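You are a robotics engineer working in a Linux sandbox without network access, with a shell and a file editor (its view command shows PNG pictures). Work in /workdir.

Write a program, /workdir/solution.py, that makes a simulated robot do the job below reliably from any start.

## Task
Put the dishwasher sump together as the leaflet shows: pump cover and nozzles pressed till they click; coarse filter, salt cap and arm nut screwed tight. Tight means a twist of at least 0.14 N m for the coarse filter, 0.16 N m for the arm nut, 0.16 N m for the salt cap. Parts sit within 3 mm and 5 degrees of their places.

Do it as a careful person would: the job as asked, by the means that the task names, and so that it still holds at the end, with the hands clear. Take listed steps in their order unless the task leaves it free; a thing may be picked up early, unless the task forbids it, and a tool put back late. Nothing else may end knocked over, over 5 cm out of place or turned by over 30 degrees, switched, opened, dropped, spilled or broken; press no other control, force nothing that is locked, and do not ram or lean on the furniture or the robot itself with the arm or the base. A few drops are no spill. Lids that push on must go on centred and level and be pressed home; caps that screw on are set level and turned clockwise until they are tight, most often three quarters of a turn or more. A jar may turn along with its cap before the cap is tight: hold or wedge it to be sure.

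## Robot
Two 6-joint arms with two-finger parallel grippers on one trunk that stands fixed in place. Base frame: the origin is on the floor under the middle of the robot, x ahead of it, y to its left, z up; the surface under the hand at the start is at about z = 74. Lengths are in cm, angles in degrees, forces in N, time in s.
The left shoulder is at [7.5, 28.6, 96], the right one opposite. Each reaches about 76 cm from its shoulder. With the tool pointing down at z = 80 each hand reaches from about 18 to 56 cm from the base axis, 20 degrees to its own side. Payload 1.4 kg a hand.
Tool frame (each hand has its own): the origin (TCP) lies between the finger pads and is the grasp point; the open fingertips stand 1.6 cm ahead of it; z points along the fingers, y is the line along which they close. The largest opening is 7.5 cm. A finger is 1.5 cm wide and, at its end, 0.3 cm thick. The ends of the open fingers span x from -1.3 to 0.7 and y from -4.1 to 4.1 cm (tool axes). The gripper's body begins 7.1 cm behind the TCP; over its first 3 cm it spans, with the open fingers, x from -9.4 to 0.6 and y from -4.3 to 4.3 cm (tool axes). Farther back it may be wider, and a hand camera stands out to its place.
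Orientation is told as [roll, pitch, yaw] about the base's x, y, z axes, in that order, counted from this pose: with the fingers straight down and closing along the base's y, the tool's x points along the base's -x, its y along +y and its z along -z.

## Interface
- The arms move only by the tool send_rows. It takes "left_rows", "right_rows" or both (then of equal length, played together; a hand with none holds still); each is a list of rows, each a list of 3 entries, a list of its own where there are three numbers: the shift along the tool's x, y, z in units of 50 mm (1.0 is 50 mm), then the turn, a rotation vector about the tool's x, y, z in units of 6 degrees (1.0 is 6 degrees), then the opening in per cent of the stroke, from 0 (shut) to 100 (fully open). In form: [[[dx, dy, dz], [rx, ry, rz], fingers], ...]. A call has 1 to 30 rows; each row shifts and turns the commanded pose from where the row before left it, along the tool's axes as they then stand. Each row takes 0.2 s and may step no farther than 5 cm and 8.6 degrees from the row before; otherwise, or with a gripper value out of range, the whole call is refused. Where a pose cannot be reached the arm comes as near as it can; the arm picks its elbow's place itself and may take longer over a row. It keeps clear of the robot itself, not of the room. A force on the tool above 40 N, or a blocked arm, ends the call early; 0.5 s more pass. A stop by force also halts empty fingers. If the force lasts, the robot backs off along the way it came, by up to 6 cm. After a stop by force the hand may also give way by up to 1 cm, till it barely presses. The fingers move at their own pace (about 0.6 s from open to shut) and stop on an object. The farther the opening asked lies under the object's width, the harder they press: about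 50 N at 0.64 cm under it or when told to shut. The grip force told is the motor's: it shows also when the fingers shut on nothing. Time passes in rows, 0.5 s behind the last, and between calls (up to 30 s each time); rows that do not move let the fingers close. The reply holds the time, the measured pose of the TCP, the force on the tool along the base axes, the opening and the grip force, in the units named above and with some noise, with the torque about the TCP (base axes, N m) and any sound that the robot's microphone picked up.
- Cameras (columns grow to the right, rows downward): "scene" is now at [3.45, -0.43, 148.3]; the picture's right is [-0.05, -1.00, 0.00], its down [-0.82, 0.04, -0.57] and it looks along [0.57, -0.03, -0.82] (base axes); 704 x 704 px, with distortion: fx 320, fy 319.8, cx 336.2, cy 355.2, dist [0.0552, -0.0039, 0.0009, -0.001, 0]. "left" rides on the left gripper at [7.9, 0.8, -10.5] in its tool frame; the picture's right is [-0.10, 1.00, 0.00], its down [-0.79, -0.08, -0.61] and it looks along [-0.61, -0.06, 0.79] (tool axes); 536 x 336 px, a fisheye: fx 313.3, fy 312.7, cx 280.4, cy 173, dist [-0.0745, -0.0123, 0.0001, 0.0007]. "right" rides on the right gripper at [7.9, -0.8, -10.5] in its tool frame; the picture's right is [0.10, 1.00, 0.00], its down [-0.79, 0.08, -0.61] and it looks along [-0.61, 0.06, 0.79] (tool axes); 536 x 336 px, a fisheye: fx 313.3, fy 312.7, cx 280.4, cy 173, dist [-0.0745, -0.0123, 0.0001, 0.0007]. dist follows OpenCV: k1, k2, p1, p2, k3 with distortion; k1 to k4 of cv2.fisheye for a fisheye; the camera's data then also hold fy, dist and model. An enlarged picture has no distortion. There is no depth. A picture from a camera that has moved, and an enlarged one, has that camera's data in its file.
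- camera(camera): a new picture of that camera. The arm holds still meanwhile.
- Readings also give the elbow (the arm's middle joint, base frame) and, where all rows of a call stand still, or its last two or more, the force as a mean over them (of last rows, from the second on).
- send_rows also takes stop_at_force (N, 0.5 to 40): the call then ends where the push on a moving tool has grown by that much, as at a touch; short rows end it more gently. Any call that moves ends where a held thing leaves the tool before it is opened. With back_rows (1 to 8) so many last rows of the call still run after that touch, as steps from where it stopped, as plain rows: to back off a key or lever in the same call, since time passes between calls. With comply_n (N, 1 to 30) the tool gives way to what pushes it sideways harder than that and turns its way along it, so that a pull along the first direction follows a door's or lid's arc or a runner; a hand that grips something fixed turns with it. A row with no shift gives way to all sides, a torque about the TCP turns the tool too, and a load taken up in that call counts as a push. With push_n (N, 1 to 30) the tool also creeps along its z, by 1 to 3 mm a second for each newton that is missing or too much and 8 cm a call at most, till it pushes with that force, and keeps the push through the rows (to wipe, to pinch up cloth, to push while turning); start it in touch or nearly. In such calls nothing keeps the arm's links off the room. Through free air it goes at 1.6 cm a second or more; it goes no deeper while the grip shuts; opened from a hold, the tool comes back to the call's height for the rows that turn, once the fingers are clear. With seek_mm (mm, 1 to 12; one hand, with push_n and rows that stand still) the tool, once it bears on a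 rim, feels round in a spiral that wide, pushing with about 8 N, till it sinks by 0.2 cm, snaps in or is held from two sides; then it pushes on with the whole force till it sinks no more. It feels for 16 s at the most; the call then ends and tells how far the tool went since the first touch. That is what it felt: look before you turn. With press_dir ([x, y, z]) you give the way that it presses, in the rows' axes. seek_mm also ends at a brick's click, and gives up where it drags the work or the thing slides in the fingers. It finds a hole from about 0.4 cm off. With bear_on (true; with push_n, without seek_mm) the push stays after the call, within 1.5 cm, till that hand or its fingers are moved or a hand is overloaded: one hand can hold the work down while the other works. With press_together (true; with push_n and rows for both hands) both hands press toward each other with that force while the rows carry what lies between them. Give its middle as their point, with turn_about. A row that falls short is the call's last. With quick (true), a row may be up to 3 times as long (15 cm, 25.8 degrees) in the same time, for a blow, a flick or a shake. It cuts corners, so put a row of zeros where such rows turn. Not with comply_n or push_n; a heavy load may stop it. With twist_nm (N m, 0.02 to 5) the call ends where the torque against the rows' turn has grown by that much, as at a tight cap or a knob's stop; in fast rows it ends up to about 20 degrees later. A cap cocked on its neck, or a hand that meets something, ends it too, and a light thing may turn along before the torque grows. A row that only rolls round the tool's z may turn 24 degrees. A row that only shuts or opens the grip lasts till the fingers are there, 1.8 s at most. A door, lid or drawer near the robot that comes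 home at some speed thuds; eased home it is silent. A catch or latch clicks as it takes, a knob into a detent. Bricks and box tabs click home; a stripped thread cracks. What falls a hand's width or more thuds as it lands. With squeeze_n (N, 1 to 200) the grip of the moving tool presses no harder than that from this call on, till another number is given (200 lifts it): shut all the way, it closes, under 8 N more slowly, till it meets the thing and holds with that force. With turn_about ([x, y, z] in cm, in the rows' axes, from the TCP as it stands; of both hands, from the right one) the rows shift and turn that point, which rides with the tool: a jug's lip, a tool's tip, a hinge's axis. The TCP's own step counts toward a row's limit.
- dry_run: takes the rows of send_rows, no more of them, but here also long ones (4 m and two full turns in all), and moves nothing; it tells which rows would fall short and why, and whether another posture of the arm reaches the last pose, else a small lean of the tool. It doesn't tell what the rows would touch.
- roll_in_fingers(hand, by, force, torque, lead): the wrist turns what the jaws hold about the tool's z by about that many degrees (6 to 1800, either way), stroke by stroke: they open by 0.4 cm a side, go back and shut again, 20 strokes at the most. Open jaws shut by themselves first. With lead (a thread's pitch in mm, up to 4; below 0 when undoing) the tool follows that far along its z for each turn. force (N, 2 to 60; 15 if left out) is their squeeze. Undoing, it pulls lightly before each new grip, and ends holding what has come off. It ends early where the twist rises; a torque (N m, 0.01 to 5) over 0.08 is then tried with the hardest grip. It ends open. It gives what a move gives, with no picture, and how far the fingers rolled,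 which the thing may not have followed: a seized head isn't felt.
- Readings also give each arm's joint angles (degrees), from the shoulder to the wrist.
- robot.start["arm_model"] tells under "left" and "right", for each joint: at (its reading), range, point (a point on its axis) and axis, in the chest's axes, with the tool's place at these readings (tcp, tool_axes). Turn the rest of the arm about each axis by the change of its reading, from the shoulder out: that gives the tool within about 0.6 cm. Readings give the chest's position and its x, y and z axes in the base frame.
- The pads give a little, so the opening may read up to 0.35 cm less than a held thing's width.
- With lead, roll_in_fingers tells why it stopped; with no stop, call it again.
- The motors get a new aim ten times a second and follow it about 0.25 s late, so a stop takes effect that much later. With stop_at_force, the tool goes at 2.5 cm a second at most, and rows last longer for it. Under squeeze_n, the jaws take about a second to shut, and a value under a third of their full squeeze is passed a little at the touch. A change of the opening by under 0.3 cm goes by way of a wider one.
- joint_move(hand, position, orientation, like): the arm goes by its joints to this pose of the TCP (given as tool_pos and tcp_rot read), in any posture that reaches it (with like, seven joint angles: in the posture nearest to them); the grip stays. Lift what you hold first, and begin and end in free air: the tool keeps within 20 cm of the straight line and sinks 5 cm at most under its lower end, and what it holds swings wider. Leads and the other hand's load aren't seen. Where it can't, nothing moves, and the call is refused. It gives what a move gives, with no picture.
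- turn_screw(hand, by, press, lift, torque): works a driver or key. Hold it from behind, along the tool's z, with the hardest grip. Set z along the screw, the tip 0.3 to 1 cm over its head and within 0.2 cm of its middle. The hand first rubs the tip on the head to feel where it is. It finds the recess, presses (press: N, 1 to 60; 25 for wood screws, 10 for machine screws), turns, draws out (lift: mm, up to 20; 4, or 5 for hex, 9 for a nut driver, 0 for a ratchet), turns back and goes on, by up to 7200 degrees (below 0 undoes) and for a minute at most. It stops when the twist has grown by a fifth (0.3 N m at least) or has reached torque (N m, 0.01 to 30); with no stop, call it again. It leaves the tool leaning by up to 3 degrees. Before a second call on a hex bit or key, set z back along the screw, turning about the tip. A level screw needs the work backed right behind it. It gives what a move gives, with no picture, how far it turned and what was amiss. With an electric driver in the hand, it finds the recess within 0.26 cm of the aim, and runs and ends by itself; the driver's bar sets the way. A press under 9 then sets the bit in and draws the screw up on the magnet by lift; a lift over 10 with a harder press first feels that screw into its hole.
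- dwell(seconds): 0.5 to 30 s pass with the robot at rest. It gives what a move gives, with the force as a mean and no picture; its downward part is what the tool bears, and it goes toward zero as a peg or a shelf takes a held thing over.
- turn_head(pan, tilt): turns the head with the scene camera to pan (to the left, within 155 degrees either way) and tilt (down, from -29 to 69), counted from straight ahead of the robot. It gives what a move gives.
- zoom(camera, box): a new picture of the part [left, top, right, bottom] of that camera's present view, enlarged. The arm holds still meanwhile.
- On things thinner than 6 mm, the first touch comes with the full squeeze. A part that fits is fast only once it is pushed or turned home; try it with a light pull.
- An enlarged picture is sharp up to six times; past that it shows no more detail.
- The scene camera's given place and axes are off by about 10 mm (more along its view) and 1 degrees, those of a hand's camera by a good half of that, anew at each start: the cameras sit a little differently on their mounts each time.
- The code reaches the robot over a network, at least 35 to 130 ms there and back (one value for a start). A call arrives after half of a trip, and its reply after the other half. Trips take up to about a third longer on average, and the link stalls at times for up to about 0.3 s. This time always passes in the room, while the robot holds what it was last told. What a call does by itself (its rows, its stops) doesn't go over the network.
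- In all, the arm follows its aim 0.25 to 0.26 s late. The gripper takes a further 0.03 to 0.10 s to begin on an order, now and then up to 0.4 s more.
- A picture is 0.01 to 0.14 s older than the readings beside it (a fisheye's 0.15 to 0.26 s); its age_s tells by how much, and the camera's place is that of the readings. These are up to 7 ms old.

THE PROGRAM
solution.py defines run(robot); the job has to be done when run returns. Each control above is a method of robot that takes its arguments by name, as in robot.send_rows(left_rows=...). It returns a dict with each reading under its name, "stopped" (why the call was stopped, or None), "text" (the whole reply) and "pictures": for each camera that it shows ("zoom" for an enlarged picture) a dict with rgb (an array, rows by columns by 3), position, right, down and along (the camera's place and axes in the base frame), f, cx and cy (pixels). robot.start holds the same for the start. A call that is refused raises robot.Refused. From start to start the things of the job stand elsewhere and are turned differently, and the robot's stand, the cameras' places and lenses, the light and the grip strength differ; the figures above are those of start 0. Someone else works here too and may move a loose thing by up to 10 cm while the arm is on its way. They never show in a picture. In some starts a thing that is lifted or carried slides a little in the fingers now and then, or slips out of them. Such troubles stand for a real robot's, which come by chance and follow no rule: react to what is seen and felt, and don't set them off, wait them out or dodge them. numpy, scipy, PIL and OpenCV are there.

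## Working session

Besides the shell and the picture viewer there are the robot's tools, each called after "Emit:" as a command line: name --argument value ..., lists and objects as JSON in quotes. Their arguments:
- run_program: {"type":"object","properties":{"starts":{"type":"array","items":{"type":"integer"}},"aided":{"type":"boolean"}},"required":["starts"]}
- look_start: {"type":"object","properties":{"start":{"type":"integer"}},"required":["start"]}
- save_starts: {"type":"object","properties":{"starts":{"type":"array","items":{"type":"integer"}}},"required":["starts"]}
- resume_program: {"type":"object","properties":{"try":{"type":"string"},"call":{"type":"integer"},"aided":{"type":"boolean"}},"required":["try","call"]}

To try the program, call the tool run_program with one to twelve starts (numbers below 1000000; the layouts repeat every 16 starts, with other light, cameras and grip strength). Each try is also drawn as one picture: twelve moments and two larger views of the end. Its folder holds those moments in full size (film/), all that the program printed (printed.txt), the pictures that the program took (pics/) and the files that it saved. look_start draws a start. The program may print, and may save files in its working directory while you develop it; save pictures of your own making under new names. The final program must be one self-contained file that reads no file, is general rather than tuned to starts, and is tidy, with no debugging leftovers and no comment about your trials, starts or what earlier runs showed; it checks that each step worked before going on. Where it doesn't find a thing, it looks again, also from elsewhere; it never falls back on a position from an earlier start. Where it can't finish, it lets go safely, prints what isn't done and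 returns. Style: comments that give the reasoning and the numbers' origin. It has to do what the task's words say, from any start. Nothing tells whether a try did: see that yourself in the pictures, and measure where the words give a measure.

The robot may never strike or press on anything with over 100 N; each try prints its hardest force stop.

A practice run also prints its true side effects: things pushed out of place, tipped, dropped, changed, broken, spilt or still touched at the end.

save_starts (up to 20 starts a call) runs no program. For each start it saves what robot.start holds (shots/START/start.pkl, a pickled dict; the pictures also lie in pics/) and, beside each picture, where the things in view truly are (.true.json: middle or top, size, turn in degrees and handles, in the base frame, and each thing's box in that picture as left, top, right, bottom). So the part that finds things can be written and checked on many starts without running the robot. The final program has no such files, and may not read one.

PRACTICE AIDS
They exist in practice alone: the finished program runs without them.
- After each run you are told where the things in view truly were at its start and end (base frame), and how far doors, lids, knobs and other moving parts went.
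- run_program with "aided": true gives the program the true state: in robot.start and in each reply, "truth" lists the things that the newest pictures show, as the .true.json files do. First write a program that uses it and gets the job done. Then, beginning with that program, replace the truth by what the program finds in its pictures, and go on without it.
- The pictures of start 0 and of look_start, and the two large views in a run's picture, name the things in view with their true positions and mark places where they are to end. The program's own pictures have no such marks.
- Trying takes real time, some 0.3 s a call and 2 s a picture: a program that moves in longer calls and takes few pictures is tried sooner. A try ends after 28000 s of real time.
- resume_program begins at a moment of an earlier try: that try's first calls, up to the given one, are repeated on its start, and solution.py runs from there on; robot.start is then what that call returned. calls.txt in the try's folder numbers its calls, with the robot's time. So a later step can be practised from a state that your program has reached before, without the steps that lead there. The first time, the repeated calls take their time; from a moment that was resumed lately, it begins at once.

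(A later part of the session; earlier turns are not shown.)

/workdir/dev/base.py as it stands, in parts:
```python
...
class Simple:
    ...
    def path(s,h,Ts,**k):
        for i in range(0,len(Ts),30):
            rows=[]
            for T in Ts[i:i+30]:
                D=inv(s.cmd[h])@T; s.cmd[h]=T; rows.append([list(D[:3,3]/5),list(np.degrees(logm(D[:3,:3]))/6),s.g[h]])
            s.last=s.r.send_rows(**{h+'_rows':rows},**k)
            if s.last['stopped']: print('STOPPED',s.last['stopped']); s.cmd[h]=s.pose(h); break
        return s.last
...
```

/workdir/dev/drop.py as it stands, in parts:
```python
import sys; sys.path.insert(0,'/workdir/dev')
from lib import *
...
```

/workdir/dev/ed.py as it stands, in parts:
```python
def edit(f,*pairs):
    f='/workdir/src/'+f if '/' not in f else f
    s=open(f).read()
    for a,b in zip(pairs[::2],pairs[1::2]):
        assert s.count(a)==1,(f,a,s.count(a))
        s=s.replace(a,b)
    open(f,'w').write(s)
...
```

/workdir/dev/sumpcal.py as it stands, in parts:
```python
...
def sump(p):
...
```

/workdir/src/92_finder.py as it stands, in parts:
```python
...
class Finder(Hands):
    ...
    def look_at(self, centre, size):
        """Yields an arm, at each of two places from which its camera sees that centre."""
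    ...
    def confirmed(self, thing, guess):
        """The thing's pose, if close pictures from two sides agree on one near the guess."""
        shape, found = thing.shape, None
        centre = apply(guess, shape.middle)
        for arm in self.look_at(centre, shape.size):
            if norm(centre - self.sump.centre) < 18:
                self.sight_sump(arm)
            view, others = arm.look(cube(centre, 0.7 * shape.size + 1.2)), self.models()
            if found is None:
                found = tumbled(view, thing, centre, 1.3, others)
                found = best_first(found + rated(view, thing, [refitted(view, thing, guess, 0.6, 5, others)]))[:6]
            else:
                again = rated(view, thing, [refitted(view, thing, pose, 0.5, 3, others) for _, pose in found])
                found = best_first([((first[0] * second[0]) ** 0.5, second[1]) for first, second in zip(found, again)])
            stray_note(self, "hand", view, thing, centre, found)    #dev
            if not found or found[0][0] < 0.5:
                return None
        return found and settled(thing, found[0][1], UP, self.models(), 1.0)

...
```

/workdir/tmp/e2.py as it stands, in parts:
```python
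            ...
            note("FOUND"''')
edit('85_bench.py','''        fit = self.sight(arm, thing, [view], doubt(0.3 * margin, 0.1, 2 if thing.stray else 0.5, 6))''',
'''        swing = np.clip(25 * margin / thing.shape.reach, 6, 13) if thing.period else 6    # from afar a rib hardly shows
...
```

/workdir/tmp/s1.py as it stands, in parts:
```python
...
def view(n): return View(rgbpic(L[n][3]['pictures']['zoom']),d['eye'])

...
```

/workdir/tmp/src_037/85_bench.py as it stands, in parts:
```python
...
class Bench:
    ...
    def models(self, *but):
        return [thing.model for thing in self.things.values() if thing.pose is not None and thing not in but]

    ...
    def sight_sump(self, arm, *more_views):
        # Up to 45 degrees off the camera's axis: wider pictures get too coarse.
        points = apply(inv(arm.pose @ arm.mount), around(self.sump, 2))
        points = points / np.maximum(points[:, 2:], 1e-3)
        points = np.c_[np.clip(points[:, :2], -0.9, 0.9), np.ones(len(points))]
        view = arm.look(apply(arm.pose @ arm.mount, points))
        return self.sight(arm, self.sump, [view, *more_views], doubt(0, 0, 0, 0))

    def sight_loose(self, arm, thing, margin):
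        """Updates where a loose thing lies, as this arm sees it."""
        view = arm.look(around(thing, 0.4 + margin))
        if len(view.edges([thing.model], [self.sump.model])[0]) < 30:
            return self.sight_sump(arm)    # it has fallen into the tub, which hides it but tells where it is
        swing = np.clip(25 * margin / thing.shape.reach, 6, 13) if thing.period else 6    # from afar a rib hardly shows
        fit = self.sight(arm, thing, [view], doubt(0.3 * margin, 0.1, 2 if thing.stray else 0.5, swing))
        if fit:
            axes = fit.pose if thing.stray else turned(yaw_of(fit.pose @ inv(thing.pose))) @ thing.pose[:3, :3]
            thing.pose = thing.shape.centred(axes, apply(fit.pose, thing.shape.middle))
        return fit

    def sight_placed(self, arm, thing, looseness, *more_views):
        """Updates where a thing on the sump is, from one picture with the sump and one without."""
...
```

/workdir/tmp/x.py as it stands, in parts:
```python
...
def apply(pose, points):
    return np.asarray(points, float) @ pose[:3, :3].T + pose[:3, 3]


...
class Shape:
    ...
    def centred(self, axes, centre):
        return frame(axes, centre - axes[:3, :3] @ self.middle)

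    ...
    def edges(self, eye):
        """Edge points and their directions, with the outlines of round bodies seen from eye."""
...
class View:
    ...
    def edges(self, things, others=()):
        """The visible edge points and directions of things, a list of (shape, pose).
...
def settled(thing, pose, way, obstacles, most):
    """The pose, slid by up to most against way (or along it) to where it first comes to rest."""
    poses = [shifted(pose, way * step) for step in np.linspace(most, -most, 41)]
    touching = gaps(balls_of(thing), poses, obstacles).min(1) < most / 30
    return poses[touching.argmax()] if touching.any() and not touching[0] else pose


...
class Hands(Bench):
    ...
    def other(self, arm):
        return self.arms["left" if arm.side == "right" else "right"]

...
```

Emit:
run_program --starts '[0,1,2,3,4,5,6,7]' --aided true

```text
start 0: the program ran to its end; ended at 1046 s after 658 calls; force stops 0; side effects: none; picture: runs/039_start0/film.png
truly, at the start (base frame, cm): pump impeller middle [50.5, -33.1, 76.3], turned -122.0 degrees; valve ball middle [42.4, -45.9, 76.0], turned -32.0 degrees; flat sieve middle [38.6, 21.3, 76.0], turned -75.0 degrees; fine filter middle [61.1, 14.2, 77.0], turned -69.0 degrees; thrust ring middle [47.6, -37.7, 75.7], turned -122.0 degrees; nozzle arm middle [61.9, -36.5, 75.0], turned -97.0 degrees; pump cover middle [54.2, 32.6, 75.5], turned -100.0 degrees; coarse filter middle [69.3, 22.9, 77.6], turned -91.0 degrees; arm nut middle [44.9, -42.1, 76.0], turned -122.0 degrees; yellow nozzle middle [39.8, -37.8, 75.6], turned -122.0 degrees; green nozzle middle [45.2, -29.4, 75.6], turned -122.0 degrees; green nozzle middle [37.2, -42.0, 75.6], turned -122.0 degrees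; yellow nozzle middle [42.5, -33.6, 75.6], turned -122.0 degrees; salt cap middle [69.5, -41.3, 74.9], turned -96.0 degrees; sieve rest middle [38.3, 22.5, 74.7], turned -75.0 degrees; peg board middle [44.6, -37.8, 74.9], turned -122.0 degrees
truly, at the end (base frame, cm): pump impeller middle [33.9, 1.0, 75.0], turned -93.0 degrees; valve ball middle [44.8, 4.5, 76.1], turned -35.0 degrees; flat sieve middle [38.6, 21.3, 76.0], turned -75.0 degrees; fine filter middle [61.1, 14.2, 77.0], turned -69.0 degrees; thrust ring middle [47.7, -37.7, 75.7], turned -123.0 degrees; nozzle arm middle [61.9, -36.5, 75.0], turned -97.0 degrees; pump cover middle [50.1, -4.1, 76.8], turned 108.0 degrees; coarse filter middle [69.3, 22.9, 77.6], turned -91.0 degrees; arm nut middle [44.9, -42.1, 76.0], turned -123.0 degrees; yellow nozzle middle [39.9, -37.8, 75.6], turned -123.0 degrees; green nozzle middle [45.3, -29.4, 75.6], turned -123.0 degrees; green nozzle middle [37.2, -42.0, 75.6], turned -123.0 degrees; yellow nozzle middle [42.6, -33.6, 75.6], turned -123.0 degrees; salt cap middle [69.5, -41.3, 74.9], turned -96.0 degrees; marker ball middle [42.0, 55.0, 76.5], turned -90.0 degrees; brass thumb nut middle [44.5, 49.5, 75.7], turned -90.0 degrees
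got valve ball 42 tilt 0/[1]
drop 78 ([43.5, -25.0, 74.9], 55)
got valve ball 51 tilt 1/[76]
drop 139 ([44.8, 4.5, 76.1], 45)
Setback: no hand can get at the valve ball.
Setback: no hand can get at the valve ball.
Setback: no hand can get at the valve ball.
Setback: no hand can get at the valve ball.
FAILED valve ball 139 287
got pump impeller 22 tilt 0/[1]
drop 318 ([48.0, -33.1, 76.3], 0)
got pump impeller 39 tilt 1/[1]
drop 366 ([48.6, -26.1, 75.7], 26)
got pump impeller 40 tilt 27/[28]
got pump cover 22 tilt 1/[1]
drop 451 ([51.4, 25.6, 75.5], 0)
got pump cover 40 tilt 1/[1]
drop 500 ([50.1, -4.1, 76.8], 163)
Setback: the pump cover is not where it was.
Setback: the pump cover is not where it was.
Setback: the pump cover is not where it was.
Setback: the pump cover is not where it was.
FAILED pump cover 500 656

start 1: the program ran to its end; ended at 744 s after 368 calls; force stops 0; side effects: none; picture: runs/039_start1/film.png
truly, at the start (base frame, cm): pump impeller middle [38.2, -27.7, 76.3], turned -54.0 degrees; valve ball middle [47.1, -40.0, 76.0], turned 36.0 degrees; flat sieve middle [39.1, 18.4, 76.0], turned -80.0 degrees; fine filter middle [56.9, 11.4, 77.0], turned -103.0 degrees; thrust ring middle [41.3, -32.1, 75.7], turned -54.0 degrees; nozzle arm middle [60.3, -36.1, 75.0], turned -68.0 degrees; pump cover middle [60.2, 35.3, 75.5], turned -88.0 degrees; coarse filter middle [56.9, 19.6, 77.6], turned -60.0 degrees; arm nut middle [44.4, -36.3, 76.0], turned -54.0 degrees; yellow nozzle middle [38.6, -39.4, 75.6], turned -54.0 degrees; green nozzle middle [32.7, -31.3, 75.6], turned -54.0 degrees; green nozzle middle [41.5, -43.4, 75.6], turned -54.0 degrees; yellow nozzle middle [35.7, -35.3, 75.6], turned -54.0 degrees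; salt cap middle [69.7, -50.4, 74.9], turned -90.0 degrees; peg board middle [40.4, -35.0, 74.9], turned -54.0 degrees; brass thumb nut middle [44.5, 49.5, 75.7], turned -90.0 degrees
truly, at the end (base frame, cm): pump impeller middle [33.9, 1.0, 75.0], turned 163.0 degrees; valve ball middle [48.0, 28.5, 74.9], turned 117.0 degrees; flat sieve middle [39.1, 18.4, 76.0], turned -80.0 degrees; fine filter middle [56.9, 11.4, 77.0], turned -103.0 degrees; thrust ring middle [41.3, -32.1, 75.7], turned -54.0 degrees; nozzle arm middle [60.3, -36.1, 75.0], turned -68.0 degrees; pump cover middle [31.3, -5.8, 75.5], turned -152.0 degrees; coarse filter middle [56.9, 19.6, 77.6], turned -60.0 degrees; arm nut middle [44.4, -36.3, 76.0], turned -54.0 degrees; yellow nozzle middle [38.6, -39.4, 75.6], turned -54.0 degrees; green nozzle middle [32.7, -31.3, 75.6], turned -54.0 degrees; green nozzle middle [41.5, -43.4, 75.6], turned -54.0 degrees; yellow nozzle middle [35.7, -35.3, 75.6], turned -54.0 degrees; salt cap middle [69.7, -50.4, 74.9], turned -90.0 degrees; marker ball middle [42.0, 55.0, 76.5], turned -90.0 degrees; brass thumb nut middle [44.5, 49.5, 75.7], turned -90.0 degrees
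got pump impeller 17 tilt 0/[0]
drop 46 ([44.7, -6.1, 76.7], 18)
Setback: the pump impeller is not where it was.
got pump impeller 76 tilt 0/[0]
drop 132 ([39.1, -1.4, 75.0], 0)
got pump impeller 23 tilt 0/[1]
got pump cover 13 tilt 0/[1]
drop 191 ([57.9, 28.1, 75.5], 0)
got pump cover 20 tilt 1/[1]
drop 221 ([51.2, 1.8, 77.5], 0)
got pump cover 22 tilt 0/[1]
got valve ball 12 tilt 0/[3]
drop 279 ([45.7, -7.6, 76.1], 63)
got valve ball 45 tilt 0/[58]
drop 334 ([28.9, 3.3, 74.9], 58)
got valve ball 21 tilt 0/[54]

start 2: the program ran to its end; ended at 573 s after 367 calls; force stops 0; side effects: none; picture: runs/039_start2/film.png
truly, at the start (base frame, cm): pump impeller middle [43.2, -28.7, 76.3], turned -79.0 degrees; valve ball middle [46.2, -43.6, 76.0], turned 11.0 degrees; flat sieve middle [38.2, 21.5, 76.0], turned -74.0 degrees; fine filter middle [59.8, 13.2, 77.0], turned -102.0 degrees; thrust ring middle [44.2, -34.0, 75.7], turned -79.0 degrees; nozzle arm middle [62.8, -28.2, 75.0], turned -83.0 degrees; pump cover middle [65.8, 32.4, 75.5], turned -64.0 degrees; coarse filter middle [54.9, 24.0, 77.6], turned -107.0 degrees; arm nut middle [45.3, -39.1, 76.0], turned -79.0 degrees; yellow nozzle middle [38.7, -39.5, 75.6], turned -79.0 degrees; green nozzle middle [36.7, -29.7, 75.6], turned -79.0 degrees; green nozzle middle [39.7, -44.4, 75.6], turned -79.0 degrees; yellow nozzle middle [37.7, -34.6, 75.6], turned -79.0 degrees; salt cap middle [63.0, -54.1, 74.9], turned -65.0 degrees; peg board middle [42.1, -36.2, 74.9], turned -79.0 degrees; sieve rest middle [37.9, 22.7, 74.7], turned -74.0 degrees
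truly, at the end (base frame, cm): pump impeller middle [43.2, -28.7, 76.3], turned -79.0 degrees; valve ball middle [46.2, -43.6, 76.0], turned 11.0 degrees; flat sieve middle [49.0, -4.1, 79.8], turned -90.0 degrees; fine filter middle [59.8, 13.2, 77.0], turned -102.0 degrees; thrust ring middle [56.4, -34.0, 74.4], turned -47.0 degrees; nozzle arm middle [62.9, -28.1, 75.0], turned -83.0 degrees; pump cover middle [65.8, 32.4, 75.5], turned -64.0 degrees; coarse filter middle [54.9, 24.0, 77.6], turned -107.0 degrees; arm nut middle [45.3, -39.1, 76.0], turned -79.0 degrees; yellow nozzle middle [38.7, -39.5, 75.6], turned -79.0 degrees; green nozzle middle [36.7, -29.7, 75.6], turned -79.0 degrees; green nozzle middle [39.7, -44.4, 75.6], turned -78.0 degrees; yellow nozzle middle [37.7, -34.6, 75.6], turned -79.0 degrees; salt cap middle [53.7, -48.8, 74.9], turned -43.0 degrees; marker ball middle [42.0, 55.0, 76.5], turned -90.0 degrees; brass thumb nut middle [44.5, 49.5, 75.7], turned -90.0 degrees
got thrust ring 29 tilt 0/[1]
drop 122 ([46.2, -26.8, 75.7], 0)
got thrust ring 39 tilt 0/[1]
drop 170 ([61.0, -33.9, 75.0], 32)
got thrust ring 41 tilt 1/[1]
got salt cap 23 tilt 0/[1]
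drop 256 ([62.7, -54.0, 74.9], 0)
got salt cap 43 tilt 0/[1]
drop 308 ([57.3, -45.0, 74.9], 0)
got salt cap 46 tilt 0/[1]

start 3: the program ran to its end; ended at 802 s after 342 calls; force stops 0; side effects: none; picture: runs/039_start3/film.png
truly, at the start (base frame, cm): pump impeller middle [38.3, -30.4, 76.3], turned -84.0 degrees; valve ball middle [39.8, -45.5, 76.0], turned 6.0 degrees; flat sieve middle [38.2, 20.3, 76.0], turned -104.0 degrees; fine filter middle [60.7, 15.3, 77.0], turned -93.0 degrees; thrust ring middle [38.8, -35.8, 75.7], turned -84.0 degrees; nozzle arm middle [64.8, -34.7, 75.0], turned -86.0 degrees; pump cover middle [73.0, 21.4, 75.5], turned -105.0 degrees; coarse filter middle [56.6, 23.4, 77.6], turned -72.0 degrees; arm nut middle [39.3, -40.9, 76.0], turned -84.0 degrees; yellow nozzle middle [32.8, -40.7, 75.6], turned -84.0 degrees; green nozzle middle [31.8, -30.7, 75.6], turned -84.0 degrees; green nozzle middle [33.3, -45.7, 75.6], turned -84.0 degrees; yellow nozzle middle [32.3, -35.7, 75.6], turned -84.0 degrees; salt cap middle [66.6, -51.8, 74.9], turned -72.0 degrees; sieve rest middle [38.5, 21.5, 74.7], turned -104.0 degrees; peg board middle [36.5, -37.8, 74.9], turned -84.0 degrees
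truly, at the end (base frame, cm): pump impeller middle [38.3, -30.4, 76.3], turned -84.0 degrees; valve ball middle [39.8, -45.5, 76.0], turned 6.0 degrees; flat sieve middle [49.1, -4.0, 79.8], turned -90.0 degrees; fine filter middle [60.7, 15.3, 77.0], turned -93.0 degrees; thrust ring middle [67.7, -26.6, 75.2], turned -27.0 degrees; nozzle arm middle [64.8, -34.7, 75.0], turned -86.0 degrees; pump cover middle [73.0, 21.4, 75.5], turned -105.0 degrees; coarse filter middle [56.6, 23.4, 77.6], turned -72.0 degrees; arm nut middle [39.3, -40.9, 76.0], turned -84.0 degrees; yellow nozzle middle [32.8, -40.7, 75.6], turned -84.0 degrees; green nozzle middle [31.8, -30.7, 75.6], turned -84.0 degrees; green nozzle middle [33.3, -45.6, 75.6], turned -84.0 degrees; yellow nozzle middle [32.3, -35.7, 75.6], turned -84.0 degrees; salt cap middle [31.3, 4.6, 74.9], turned 95.0 degrees; marker ball middle [42.0, 55.0, 76.5], turned -90.0 degrees; brass thumb nut middle [44.5, 49.5, 75.7], turned -90.0 degrees
got salt cap 42 tilt 0/[1]
drop 118 ([42.8, -27.3, 75.8], 155)
got salt cap 89 tilt 0/[1]
drop 217 ([31.6, 2.3, 74.9], 0)
got salt cap 29 tilt 0/[1]
got thrust ring 14 tilt 0/[1]
drop 283 ([67.7, -26.6, 75.2], 90)
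Setback: no hand can get at the thrust ring.
Setback: no hand can get at the thrust ring.
Setback: the fingers missed the thrust ring.
Setback: no hand can get at the thrust ring.
FAILED thrust ring 283 340

start 4: the program ran to its end; ended at 905 s after 456 calls; force stops 0; side effects: none; picture: runs/039_start4/film.png
truly, at the start (base frame, cm): pump impeller middle [42.5, -31.7, 76.3], turned -90.0 degrees; valve ball middle [42.4, -46.9, 76.0], turned 0.0 degrees; flat sieve middle [37.3, 24.5, 76.0], turned -101.0 degrees; fine filter middle [61.3, 12.1, 77.0], turned -90.0 degrees; thrust ring middle [42.5, -37.1, 75.7], turned -90.0 degrees; nozzle arm middle [60.9, -32.0, 75.0], turned -118.0 degrees; pump cover middle [58.4, 25.0, 75.5], turned -103.0 degrees; coarse filter middle [50.7, 13.7, 77.6], turned -110.0 degrees; arm nut middle [42.4, -42.3, 76.0], turned -90.0 degrees; yellow nozzle middle [35.9, -41.3, 75.6], turned -90.0 degrees; green nozzle middle [36.0, -31.3, 75.6], turned -90.0 degrees; green nozzle middle [35.9, -46.3, 75.6], turned -90.0 degrees; yellow nozzle middle [36.0, -36.3, 75.6], turned -90.0 degrees; salt cap middle [67.2, -49.1, 74.9], turned -68.0 degrees; peg board middle [39.9, -38.9, 74.9], turned -90.0 degrees; sieve rest middle [37.6, 25.7, 74.7], turned -101.0 degrees
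truly, at the end (base frame, cm): pump impeller middle [42.5, -31.7, 76.3], turned -90.0 degrees; valve ball middle [42.4, -46.9, 76.0], turned 0.0 degrees; flat sieve middle [49.1, -4.0, 79.8], turned -91.0 degrees; fine filter middle [61.3, 12.1, 77.0], turned -90.0 degrees; thrust ring middle [42.4, -37.1, 75.7], turned -90.0 degrees; nozzle arm middle [62.3, -33.2, 75.0], turned -106.0 degrees; pump cover middle [58.4, 25.0, 75.5], turned -103.0 degrees; coarse filter middle [50.7, 13.7, 77.6], turned -110.0 degrees; arm nut middle [33.8, 1.1, 74.7], turned 66.0 degrees; yellow nozzle middle [35.9, -41.3, 75.6], turned -90.0 degrees; green nozzle middle [36.0, -31.3, 75.6], turned -90.0 degrees; green nozzle middle [35.9, -46.3, 75.6], turned -90.0 degrees; yellow nozzle middle [36.0, -36.3, 75.6], turned -90.0 degrees; salt cap middle [67.2, -49.1, 74.9], turned -68.0 degrees; marker ball middle [42.0, 55.0, 76.5], turned -90.0 degrees; brass thumb nut middle [44.5, 49.5, 75.7], turned -90.0 degrees
Setback: the nozzle arm is not where it was.
got nozzle arm 45 tilt 1/[2]
drop 140 ([62.3, -33.2, 75.0], 180)
Setback: no hand can get at the nozzle arm.
Setback: no hand can get at the nozzle arm.
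Setback: no hand can get at the nozzle arm.
Setback: no hand can get at the nozzle arm.
FAILED nozzle arm 140 260
got arm nut 22 tilt 0/[1]
drop 292 ([48.5, -15.1, 80.2], 170)
got arm nut 150 tilt 0/[0]

start 5: the program ran to its end; ended at 818 s after 523 calls; force stops 0; side effects: none; picture: runs/039_start5/film.png
truly, at the start (base frame, cm): pump impeller middle [42.2, -33.9, 76.3], turned -57.0 degrees; valve ball middle [50.5, -46.6, 76.0], turned 33.0 degrees; flat sieve middle [39.5, 25.2, 76.0], turned -58.0 degrees; fine filter middle [56.8, 11.6, 77.0], turned -102.0 degrees; thrust ring middle [45.2, -38.4, 75.7], turned -57.0 degrees; nozzle arm middle [59.9, -36.6, 75.0], turned -92.0 degrees; pump cover middle [74.9, 29.5, 75.5], turned -105.0 degrees; coarse filter middle [70.5, 15.8, 77.6], turned -114.0 degrees; arm nut middle [48.0, -42.8, 76.0], turned -57.0 degrees; yellow nozzle middle [42.0, -45.5, 75.6], turned -57.0 degrees; green nozzle middle [36.6, -37.1, 75.6], turned -57.0 degrees; green nozzle middle [44.8, -49.7, 75.6], turned -57.0 degrees; yellow nozzle middle [39.3, -41.3, 75.6], turned -57.0 degrees; salt cap middle [67.5, -49.0, 74.9], turned -124.0 degrees; sieve rest middle [38.8, 26.2, 74.7], turned -58.0 degrees; peg board middle [44.0, -41.3, 74.9], turned -57.0 degrees
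truly, at the end (base frame, cm): pump impeller middle [42.2, -33.9, 76.3], turned -57.0 degrees; valve ball middle [50.5, -46.6, 76.0], turned 33.0 degrees; flat sieve middle [49.1, -4.0, 79.8], turned -91.0 degrees; fine filter middle [56.8, 11.6, 77.0], turned -102.0 degrees; thrust ring middle [45.1, -38.4, 75.7], turned -57.0 degrees; nozzle arm middle [59.9, -36.6, 75.0], turned -92.0 degrees; pump cover middle [74.9, 29.5, 75.5], turned -105.0 degrees; coarse filter middle [70.5, 15.8, 77.6], turned -114.0 degrees; arm nut middle [48.0, -42.8, 76.0], turned -57.0 degrees; yellow nozzle middle [42.0, -45.5, 75.6], turned -57.0 degrees; green nozzle middle [33.3, 0.0, 75.0], turned -82.0 degrees; green nozzle middle [44.7, -49.7, 75.6], turned -57.0 degrees; yellow nozzle middle [35.8, -7.2, 75.0], turned 17.0 degrees; salt cap middle [67.5, -49.0, 74.9], turned -124.0 degrees; marker ball middle [42.0, 55.0, 76.5], turned -90.0 degrees; brass thumb nut middle [44.5, 49.5, 75.7], turned -90.0 degrees
got green nozzle 1 29 tilt 0/[0]
drop 140 ([48.6, -16.0, 80.0], 90)
got green nozzle 1 122 tilt 0/[0]
drop 272 ([28.4, -3.8, 74.8], 90)
got green nozzle 1 95 tilt 0/[0]
got yellow nozzle 1 22 tilt 1/[1]
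drop 413 ([48.3, -10.5, 80.4], 0)
got yellow nozzle 1 43 tilt 1/[1]
drop 465 ([48.0, -10.5, 80.4], 0)
got yellow nozzle 1 43 tilt 0/[0]

start 6: the program ran to its end; ended at 809 s after 388 calls; force stops 0; side effects: none; picture: runs/039_start6/film.png
truly, at the start (base frame, cm): pump impeller middle [40.8, -30.0, 76.3], turned -92.0 degrees; valve ball middle [40.2, -45.2, 76.0], turned -2.0 degrees; flat sieve middle [34.9, 10.5, 76.0], turned -107.0 degrees; fine filter middle [61.8, 12.8, 77.0], turned -58.0 degrees; thrust ring middle [40.6, -35.4, 75.7], turned -92.0 degrees; nozzle arm middle [56.3, -35.6, 75.0], turned -123.0 degrees; pump cover middle [59.2, 21.7, 75.5], turned -86.0 degrees; coarse filter middle [51.2, 19.1, 77.6], turned -51.0 degrees; arm nut middle [40.4, -40.6, 76.0], turned -92.0 degrees; yellow nozzle middle [33.9, -39.4, 75.6], turned -92.0 degrees; green nozzle middle [34.3, -29.4, 75.6], turned -92.0 degrees; green nozzle middle [33.7, -44.4, 75.6], turned -92.0 degrees; yellow nozzle middle [34.1, -34.4, 75.6], turned -92.0 degrees; salt cap middle [63.5, -54.0, 74.9], turned -82.0 degrees; sieve rest middle [35.2, 11.7, 74.7], turned -107.0 degrees; peg board middle [38.0, -37.1, 74.9], turned -92.0 degrees
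truly, at the end (base frame, cm): pump impeller middle [40.7, -30.0, 76.3], turned -92.0 degrees; valve ball middle [40.1, -45.1, 76.0], turned -2.0 degrees; flat sieve middle [49.0, -4.0, 79.8], turned -90.0 degrees; fine filter middle [61.8, 12.8, 77.0], turned -58.0 degrees; thrust ring middle [40.5, -35.4, 75.7], turned -92.0 degrees; nozzle arm middle [56.3, -35.6, 75.0], turned -123.0 degrees; pump cover middle [59.2, 21.7, 75.5], turned -86.0 degrees; coarse filter middle [51.2, 19.1, 77.6], turned -51.0 degrees; arm nut middle [40.3, -40.5, 76.0], turned -92.0 degrees; yellow nozzle middle [33.9, -39.4, 75.6], turned -92.0 degrees; green nozzle middle [47.9, -18.1, 80.0], turned 80.0 degrees; green nozzle middle [48.5, -31.6, 75.0], turned -61.0 degrees; yellow nozzle middle [43.3, 35.5, 75.0], turned -115.0 degrees; salt cap middle [63.5, -54.0, 74.9], turned -82.0 degrees; marker ball middle [42.0, 55.0, 76.5], turned -90.0 degrees; brass thumb nut middle [44.5, 49.5, 75.7], turned -90.0 degrees
got yellow nozzle 1 19 tilt 0/[0]
drop 97 ([34.8, -33.8, 76.1], 90)
got yellow nozzle 1 42 tilt 0/[0]
drop 149 ([28.0, -6.0, 75.0], 180)
got yellow nozzle 1 73 tilt 0/[0]
got green nozzle 2 12 tilt 0/[0]
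drop 256 ([37.0, -18.5, 75.0], 180)
got green nozzle 2 72 tilt 0/[0]
drop 337 ([47.9, -18.1, 80.0], 90)
Setback: the green nozzle 2 is not where it was.
got green nozzle 2 38 tilt 1/[2]

start 7: the program ran to its end; ended at 1010 s after 464 calls; force stops 0; side effects: none; picture: runs/039_start7/film.png
truly, at the start (base frame, cm): pump impeller middle [44.4, -32.5, 76.3], turned -101.0 degrees; valve ball middle [41.5, -47.5, 76.0], turned -11.0 degrees; flat sieve middle [41.9, 24.2, 76.0], turned -98.0 degrees; fine filter middle [64.7, 9.9, 77.0], turned -61.0 degrees; thrust ring middle [43.4, -37.8, 75.7], turned -101.0 degrees; nozzle arm middle [62.3, -32.5, 75.0], turned -98.0 degrees; pump cover middle [59.8, 31.8, 75.5], turned -108.0 degrees; coarse filter middle [56.4, 23.1, 77.6], turned -126.0 degrees; arm nut middle [42.4, -42.9, 76.0], turned -101.0 degrees; yellow nozzle middle [36.2, -40.8, 75.6], turned -101.0 degrees; green nozzle middle [38.1, -31.0, 75.6], turned -101.0 degrees; green nozzle middle [35.2, -45.7, 75.6], turned -101.0 degrees; yellow nozzle middle [37.1, -35.9, 75.6], turned -101.0 degrees; salt cap middle [65.0, -50.3, 74.9], turned -100.0 degrees; peg board middle [40.6, -39.1, 74.9], turned -101.0 degrees; sieve rest middle [42.0, 25.5, 74.7], turned -98.0 degrees
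truly, at the end (base frame, cm): pump impeller middle [44.5, -32.5, 76.3], turned -101.0 degrees; valve ball middle [41.5, -47.4, 76.0], turned -11.0 degrees; flat sieve middle [49.1, -4.1, 79.8], turned -90.0 degrees; fine filter middle [64.7, 9.9, 77.0], turned -61.0 degrees; thrust ring middle [43.4, -37.8, 75.7], turned -101.0 degrees; nozzle arm middle [56.0, -32.2, 75.0], turned -120.0 degrees; pump cover middle [59.8, 31.8, 75.5], turned -108.0 degrees; coarse filter middle [56.4, 23.1, 77.6], turned -126.0 degrees; arm nut middle [33.6, 0.0, 74.7], turned 171.0 degrees; yellow nozzle middle [36.1, -40.8, 75.6], turned -101.0 degrees; green nozzle middle [38.1, -31.0, 75.6], turned -101.0 degrees; green nozzle middle [35.2, -45.7, 75.6], turned -101.0 degrees; yellow nozzle middle [37.1, -35.9, 75.6], turned -101.0 degrees; salt cap middle [31.2, 10.4, 74.9], turned 152.0 degrees; marker ball middle [42.0, 55.0, 76.5], turned -90.0 degrees; brass thumb nut middle [44.5, 49.5, 75.7], turned -90.0 degrees
got arm nut 19 tilt 0/[1]
drop 97 ([42.4, -41.0, 76.0], 0)
got arm nut 19 tilt 0/[0]
drop 125 ([43.4, -24.3, 74.7], 180)
got arm nut 87 tilt 0/[1]
got nozzle arm 14 tilt 0/[1]
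drop 249 ([62.9, -16.9, 75.0], 0)
got nozzle arm 21 tilt 0/[1]
drop 279 ([66.3, -22.3, 75.0], 0)
got nozzle arm 20 tilt 1/[2]
got salt cap 14 tilt 0/[1]
drop 335 ([54.5, -31.3, 76.1], 32)
got salt cap 19 tilt 31/[32]
drop 363 ([45.8, -25.9, 74.9], 180)
got salt cap 87 tilt 0/[1]
```

```bash
cd /workdir; grep -n -B14 -A4 -m1 MISHAP runs/039_start4/notes.txt | cut -c1-170; echo; awk '/DROPPED 337/,0' runs/039_start6/notes.txt | cut -c1-200 | head -40; echo;  awk '/DROPPED 500/,0' runs/039_start0/notes.txt | cut -c1-200 | head -30
```

```text
62-   sink -0.15 [ 0.05 -0.04  0.19 -0.09 -0.23 -0.03]
63-   sink -0.15 [ 0.09 -0.11  0.19 -0.35 -0.39 -0.07]
64-   sink -0.15 [ 0.09 -0.11  0.17 -0.35 -0.39 -0.07]
65-  sight sump 0.762 1245 [-0.2  -0.06  0.15  0.97  0.96  0.02]
66-  placed flat sieve 0.865 1109 [ 0.01  0.03  0.05 -0.05  0.02 -0.45]
67-SEATED flat sieve [0.02 0.02 0.04] [-0.05  0.02 -0.45] [([49.1, -4.0, 79.8], [79.2, 80.4], 0, -91.0)]
68-  sight sump 0.88 602 [ 0.27  0.25  0.08 -0.06 -0.05  0.3 ]
69-  sight sump 0.919 653 [-0.24  0.18 -0.04 -0.02  0.14  0.31]
70-survey: sought []
71-options [(np.float64(1.2), 'nozzle arm')]
72-PICK nozzle arm right 1.224 24.0 [ 60.78 -32.57  74.  ]
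73-  sight sump 0.918 589 [ 0.    1.88  0.01  0.87 -0.24  0.07]
74-  sight sump 0.851 726 [-0.07  0.03  0.07 -0.23  0.1   0.09]
75-  sight nozzle arm 0.379 532 [ 2.01 -1.42  1.41 -0.32 -0.04  5.72]
76:MISHAP the nozzle arm is not where it was 107
77-  sight sump 0.887 573 [-0.13 -0.08 -0.02  0.04  0.05 -0.14]
78-  sight sump 0.903 661 [ 0.1  -0.09  0.   -0.01 -0.01 -0.15]
79-survey: sought ['nozzle arm']
80-  standing nozzle arm 0.83[ 66.1 -34.7] 0.49[69.6 -6.2] 0.43[70.5 23.1] 0.43[70.2  2.5]

DROPPED 337 green nozzle 2 [([47.9, -18.1, 80.0], 90)]
survey: sought []
  standing green nozzle 2 0.00[ 33.6 -44.4]
   clue 342 [ 48.24 -18.16  79.88] 0.70[ 48.1 -18.1  79.8]90 true [([47.9, -18.1, 80.0], 90)]
  sight sump 0.871 596 [ 0.12 -0.1  -0.05  0.07  0.01 -0.04]
   hand 345 [ 47.16 -17.74  81.27] 0.62[ 47.9 -18.1  80.4]89 0.61[ 47.9 -18.1  80.4]89 0.46[ 47.8 -18.1  80.5]145 true [([47.9, -18.1, 80.0], 90)]
  sight sump 0.735 779 [-0.03  0.1   0.41  0.5   0.35  0.17]
   hand 348 [ 47.16 -17.74  81.27] 0.57[ 47.8 -18.2  80.2]89 0.57[ 47.8 -18.2  80.2]89 0.35[ 48.1 -18.3  80.1]133 true [([47.9, -18.1, 80.0], 90)]
FOUND green nozzle 2 [ 47.81 -18.19  81.09] 89.609 [([47.9, -18.1, 80.0], [78.9, 81.0], 90, 80.0)]
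options [(inf, 'green nozzle 2'), (np.float64(4.3), 'green nozzle 2'), (np.float64(4.5), 'green nozzle 2')]
PICK green nozzle 2 left 4.324 68.609 [ 48.79 -18.35  81.09]
  sight green nozzle 2 0.414 151 [-0.56 -1.    0.32 -0.78 -2.25 -1.9 ]
MISHAP the green nozzle 2 is not where it was 352
survey: sought []
  standing green nozzle 2 0.00[ 33.6 -44.4]
   clue 359 [ 48.24 -18.16  79.88] 0.66[ 47.9 -18.   80.1]89 true [([47.9, -18.1, 80.0], 90)]
   clue 360 [ 34.17 -29.2   76.03] 0.06[ 33.9 -29.5  76.1]130 true [([33.7, -44.4, 75.6], 0)]
   clue 361 [ 33.06 -43.73  77.18] 0.82[ 33.3 -43.9  76.5]0 true [([33.7, -44.4, 75.6], 0)]
   hand 363 [ 33.   -43.43  77.26] 0.89[ 33.7 -44.5  75.7]0 0.84[ 33.7 -44.5  75.7]0 0.84[ 33.7 -44.5  75.7]0 true [([33.7, -44.4, 75.6], 0)]
   hand 365 [ 33.   -43.43  77.26] 0.85[ 33.7 -44.6  75.8]0 0.83[ 33.7 -44.6  75.8]0 0.83[ 33.7 -44.6  75.8]0 true [([33.7, -44.4, 75.6], 0)]
FOUND green nozzle 2 [ 33.69 -44.65  75.76] 0.0 [([33.7, -44.4, 75.6], [74.6, 76.6], 0, -92.0)]
options [(np.float64(2.3), 'green nozzle 2')]
PICK green nozzle 2 right 2.303 15.0 [ 33.69 -44.65  74.77]
  sight green nozzle 2 0.914 160 [ 0.12  0.11 -0.06  0.17 -0.31 -0.  ]
  sight green nozzle 2 0.907 149 [ 0.05  0.03 -0.03  0.21  0.12  0.  ]
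  shut 1.41 1.5 0 [-0.02 -0.04 -0.06 -0.18 -0.03 -0.02]
  load green nozzle 2 0.932 118 [-0.08 -0.04  0.06  1.17  0.22 -0.88] 1.37
  load green nozzle 2 0.924 118 [ 0.    0.   -0.   -0.06 -0.    0.04] 1.37
PUT green nozzle 2 [ 49.  -31.5  74. ] 60.0 0.0
  load green nozzle 2 0.926 119 [-0.   -0.    0.01 -0.09  0.02  0.07] 1.37
   sink 1.30 [-0.07 -0.06  1.24 -0.01  0.35 -0.16]
   sink 0.50 [ 0.13 -0.03  0.54 -0.02  0.05 -0.06]
   bear 2.5 [-0.19 -0.03  0.14  0.01  0.55  0.24] [1.21 0.16 3.09]
   bear 2.5 [-0.19 -0.04  0.11  0.01  0.55  0.14] [-1.45 -0.03  4.09]
  sight green nozzle 2 0.872 203 [-0.13 -0.1   0.43  0.22 -0.4  -0.02]

DROPPED 500 pump cover [([50.1, -4.1, 76.8], 163)]
  sight sump 0.847 1064 [ 0.05  0.06 -0.05  0.07  0.04  0.08]
  sight sump 0.794 1160 [ 0.01 -0.01  0.01 -0.05  0.   -0.05]
survey: sought []
  sight sump 0.845 1050 [-0.1  -0.06  0.01 -0.02  0.01 -0.11]
  sight sump 0.796 1160 [-0.05  0.1   0.04  0.04 -0.01  0.13]
  standing pump cover 0.51[46.  16.1] 0.49[46.  16.2] 0.49[45.6 16.7] 0.47[45.6 18.3]
   clue 525 [51.64 -7.01 75.94] 0.77[50.5 -5.1 76.6]162 true [([50.1, -4.1, 76.8], 163)]
  sight sump 0.737 1012 [-0.03  0.11  0.04  0.11 -0.22  0.05]
   hand 529 [49.22 -2.94 77.81] 0.68[50.2 -4.6 76.9]162 0.67[50.2 -4.6 76.9]162 0.66[50.2 -4.6 76.9]162 true [([50.1, -4.1, 76.8], 163)]
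  sight sump 0.716 890 [-0.27  0.08  0.02  0.07  0.48  0.15]
   hand 532 [49.22 -2.94 77.81] 0.67[50.3 -4.5 76.7]162 0.67[50.3 -4.5 76.7]162 0.67[50.3 -4.5 76.7]162 true [([50.1, -4.1, 76.8], 163)]
FOUND pump cover [50.26 -4.51 77.16] 162.214 [([50.1, -4.1, 76.8], [74.4, 79.1], 163, 108.0)]
options [(inf, 'pump cover'), (np.float64(55.8), 'pump cover'), (np.float64(93.3), 'pump cover'), (np.float64(93.7), 'pump cover'), (np.float64(57.2), 'pump cover'), (np.float64(57.8), 'pump cover'), 
PICK pump cover left 55.795 57.214 [50.71 -4.36 78.64]
  sight pump cover 0.778 179 [ 0.55  0.22 -0.38  0.65 -1.51 -2.38]
  sight pump cover 0.511 51 [-0.11  0.12  0.07 -1.21 -0.02  2.74]
MISHAP the pump cover is not where it was 539
  sight sump 0.846 1063 [ 0.06  0.01  0.02 -0.05  0.05  0.14]
  sight sump 0.794 1171 [ 0.05 -0.09 -0.02 -0.    0.01 -0.15]
survey: sought []
  sight sump 0.848 1067 [ 0.08  0.01 -0.04  0.06 -0.07 -0.  ]
  sight sump 0.793 1170 [-0.   -0.05  0.03 -0.01  0.02 -0.03]
  standing pump cover 0.51[45.9 16.4] 0.50[45.9 16.3] 0.49[46.  16.1] 0.48[45.8 17.2]
   clue 566 [51.64 -7.01 75.94] 0.76[50.5 -5.1 76.6]162 true [([50.1, -4.1, 76.8], 163)]
  sight sump 0.735 1010 [-0.06  0.06 -0.04 -0.02 -0.02  0.13]
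   hand 570 [49.12 -2.78 77.91] 0.69[50.2 -4.6 76.9]162 0.67[50.2 -4.6 76.9]162 0.67[50.2 -4.6 76.9]162 true [([50.1, -4.1, 76.8], 163)]
  sight sump 0.722 879 [-0.01 -0.06 -0.08 -0.04  0.07 -0.09]
   hand 573 [49.12 -2.78 77.91] 0.68[50.3 -4.5 76.8]162 0.67[50.3 -4.5 76.7]162 0.66[50.3 -4.5 76.8]162 true [([50.1, -4.1, 76.8], 163)]
FOUND pump cover [50.29 -4.48 76.85] 162.246 [([50.1, -4.1, 76.8], [74.4, 79.1], 163, 108.0)]
```

```bash
cd /workdir; grep -n "def settled" -A14 src/82_stray.py; grep -n "settled(" src/*.py; grep -n "def gaps" -A22 src/80_plan.py
```

```text
96:def settled(thing, pose, way, obstacles, most):
97-    """The pose, slid by up to most against way (or along it) to where it first comes to rest."""
98-    poses = [shifted(pose, way * step) for step in np.linspace(most, -most, 41)]
99-    touching = gaps(balls_of(thing), poses, obstacles).min(1) < most / 30
100-    return poses[touching.argmax()] if touching.any() and not touching[0] else pose
101-
102-
103-def viewpoints(arm, centre, size, obstacles):
104-    """The easiest tool poses for looking past the fingers at a thing, from sides 30 degrees apart."""
105-    axes = [leaning(arm.bearing(centre) + yaw * DEG, pitch * DEG)
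106-            for yaw in range(-90, 91, 15) for pitch in range(-10, 61, 10)]
107-    poses = np.array([frame(axis, centre - axis @ (0.5, 0, 7 + 1.3 * size)) for axis in axes])
108-    cost = strain(arm, poses, OPEN, obstacles) + blindness(arm, poses, centre + 0.6 * UP, obstacles)
109-    cost += 6 * poses[:, 2, 2]    # from above, less is hidden
110-    cost[gaps(hand_balls(OPEN), poses, obstacles, centre[2] + min(size, 3)).min(1) < 1] = np.inf
src/82_stray.py:96:def settled(thing, pose, way, obstacles, most):
src/92_finder.py:202:        return found and settled(thing, found[0][1], UP, self.models(), 1.0)
src/92_finder.py:217:            found += [(score, settled(thing, pose, unit(view.pose[:3, 3] - centre), others, 4)) for score, pose in best]
35:def gaps(balls, poses, obstacles, floor=TABLE):
36-    """For each pose and ball: the gap to the floor or the nearest obstacle, if that is within 3 cm."""
37-    poses = np.asarray(poses)
38-    centres = balls[:, :3] @ poses[:, :3, :3].transpose(0, 2, 1) + poses[:, None, :3, 3]
39-    nearest = centres[..., 2] - floor
40-    for shape, pose in obstacles:
41-        hull = apply(pose, shape.hull)
42-        margin = balls[:, 3:] + 3
43-        close = ((centres > hull.min(0) - margin) & (centres < hull.max(0) + margin)).all(-1)
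44-        if close.any():
45-            nearest[close] = np.minimum(nearest[close], shape.distance(apply(inv(pose), centres[close])))
46-    return nearest - balls[:, 3]
47-
48-
49-def balls_of(thing, pose=np.eye(4)):
50-    return np.pad(apply(pose, thing.shape.hull), ((0, 0), (0, 1)))
51-
52-
53-def feasible(arm, poses, margin=7 * DEG):
54-    """Whether the wrist keeps this far inside its joints' ranges; folded tighter, the arm meets itself."""
55-    stretch, pitch, yaw, roll = arm.posture(poses)
56-    return ((np.abs(pitch) < 88 * DEG - margin) & (np.abs(yaw) < 82 * DEG - margin)
57-            & (np.abs(roll) < 113 * DEG - margin) & (stretch > 20) & (stretch < FULL_STRETCH)
```

```bash
cd /workdir; cat > tmp/e5.py <<'E'
import sys; sys.path.insert(0,'/workdir/dev')
from ed import *
edit('92_finder.py','''        for arm in self.look_at(centre, shape.size):
            if norm(centre - self.sump.centre) < 18:
                self.sight_sump(arm)''','''        by_sump = norm(centre - self.sump.centre) < 18    # seen with the sump, its height is twice as sure
        twins = [other.centre for other in self.things.values() if other.pose is not None and other.colour == thing.colour]
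        for arm in self.look_at(centre, shape.size):
            if by_sump:
                self.sight_sump(arm)''',
'''            if not found or found[0][0] < 0.5:
                return None
        return found and settled(thing, found[0][1], UP, self.models(), 1.0)''',
'''            found = [entry for entry in found if all(norm(apply(entry[1], shape.middle) - twin) > 1 for twin in twins)]
            if not found or found[0][0] < 0.5:
                return None
        return found and settled(thing, found[0][1], UP, self.models(), 0.5 if by_sump else 1.0)''',
'''        twins = [other.centre for other in self.things.values() if other.pose is not None and other.colour == thing.colour]
''','''        twins = [twin.centre for twin in self.things.values() if twin.pose is not None and twin.colour == thing.colour]
''')
edit('85_bench.py','''        if len(view.edges([thing.model], [self.sump.model])[0]) < 30:
            return self.sight_sump(arm)    # it has fallen into the tub, which hides it but tells where it is
''','','''            thing.pose = thing.shape.centred(axes, apply(fit.pose, thing.shape.middle))
''','''            thing.pose = thing.shape.centred(axes, apply(fit.pose, thing.shape.middle))
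        elif 2 * len(view.edges([thing.model], [self.sump.model])[0]) < max(60, len(view.edges([thing.model])[0])):
            return self.sight_sump(arm)    # it has fallen into the tub, which hides it but tells where it is
''')
E
python tmp/e5.py; python dev/build.py
```

```text
unused []
undefined ['trouble']
long [] 2270 lines
```

Emit:
save_starts --starts '[5003,5011,5017,5020,5027,5033,5036,5043,5049,5052]'

```text
shots/5003: start.pkl, pics/000_scene.true.json, pics/000_right.true.json, pics/000_left.true.json
shots/5011: start.pkl, pics/000_scene.true.json, pics/000_right.true.json, pics/000_left.true.json
shots/5017: start.pkl, pics/000_scene.true.json, pics/000_right.true.json, pics/000_left.true.json
shots/5020: start.pkl, pics/000_scene.true.json, pics/000_right.true.json, pics/000_left.true.json
shots/5027: start.pkl, pics/000_scene.true.json, pics/000_right.true.json, pics/000_left.true.json
shots/5033: start.pkl, pics/000_scene.true.json, pics/000_right.true.json, pics/000_left.true.json
shots/5036: start.pkl, pics/000_scene.true.json, pics/000_right.true.json, pics/000_left.true.json
shots/5043: start.pkl, pics/000_scene.true.json, pics/000_right.true.json, pics/000_left.true.json
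shots/5049: start.pkl, pics/000_scene.true.json, pics/000_right.true.json, pics/000_left.true.json
shots/5052: start.pkl, pics/000_scene.true.json, pics/000_right.true.json, pics/000_left.true.json
```

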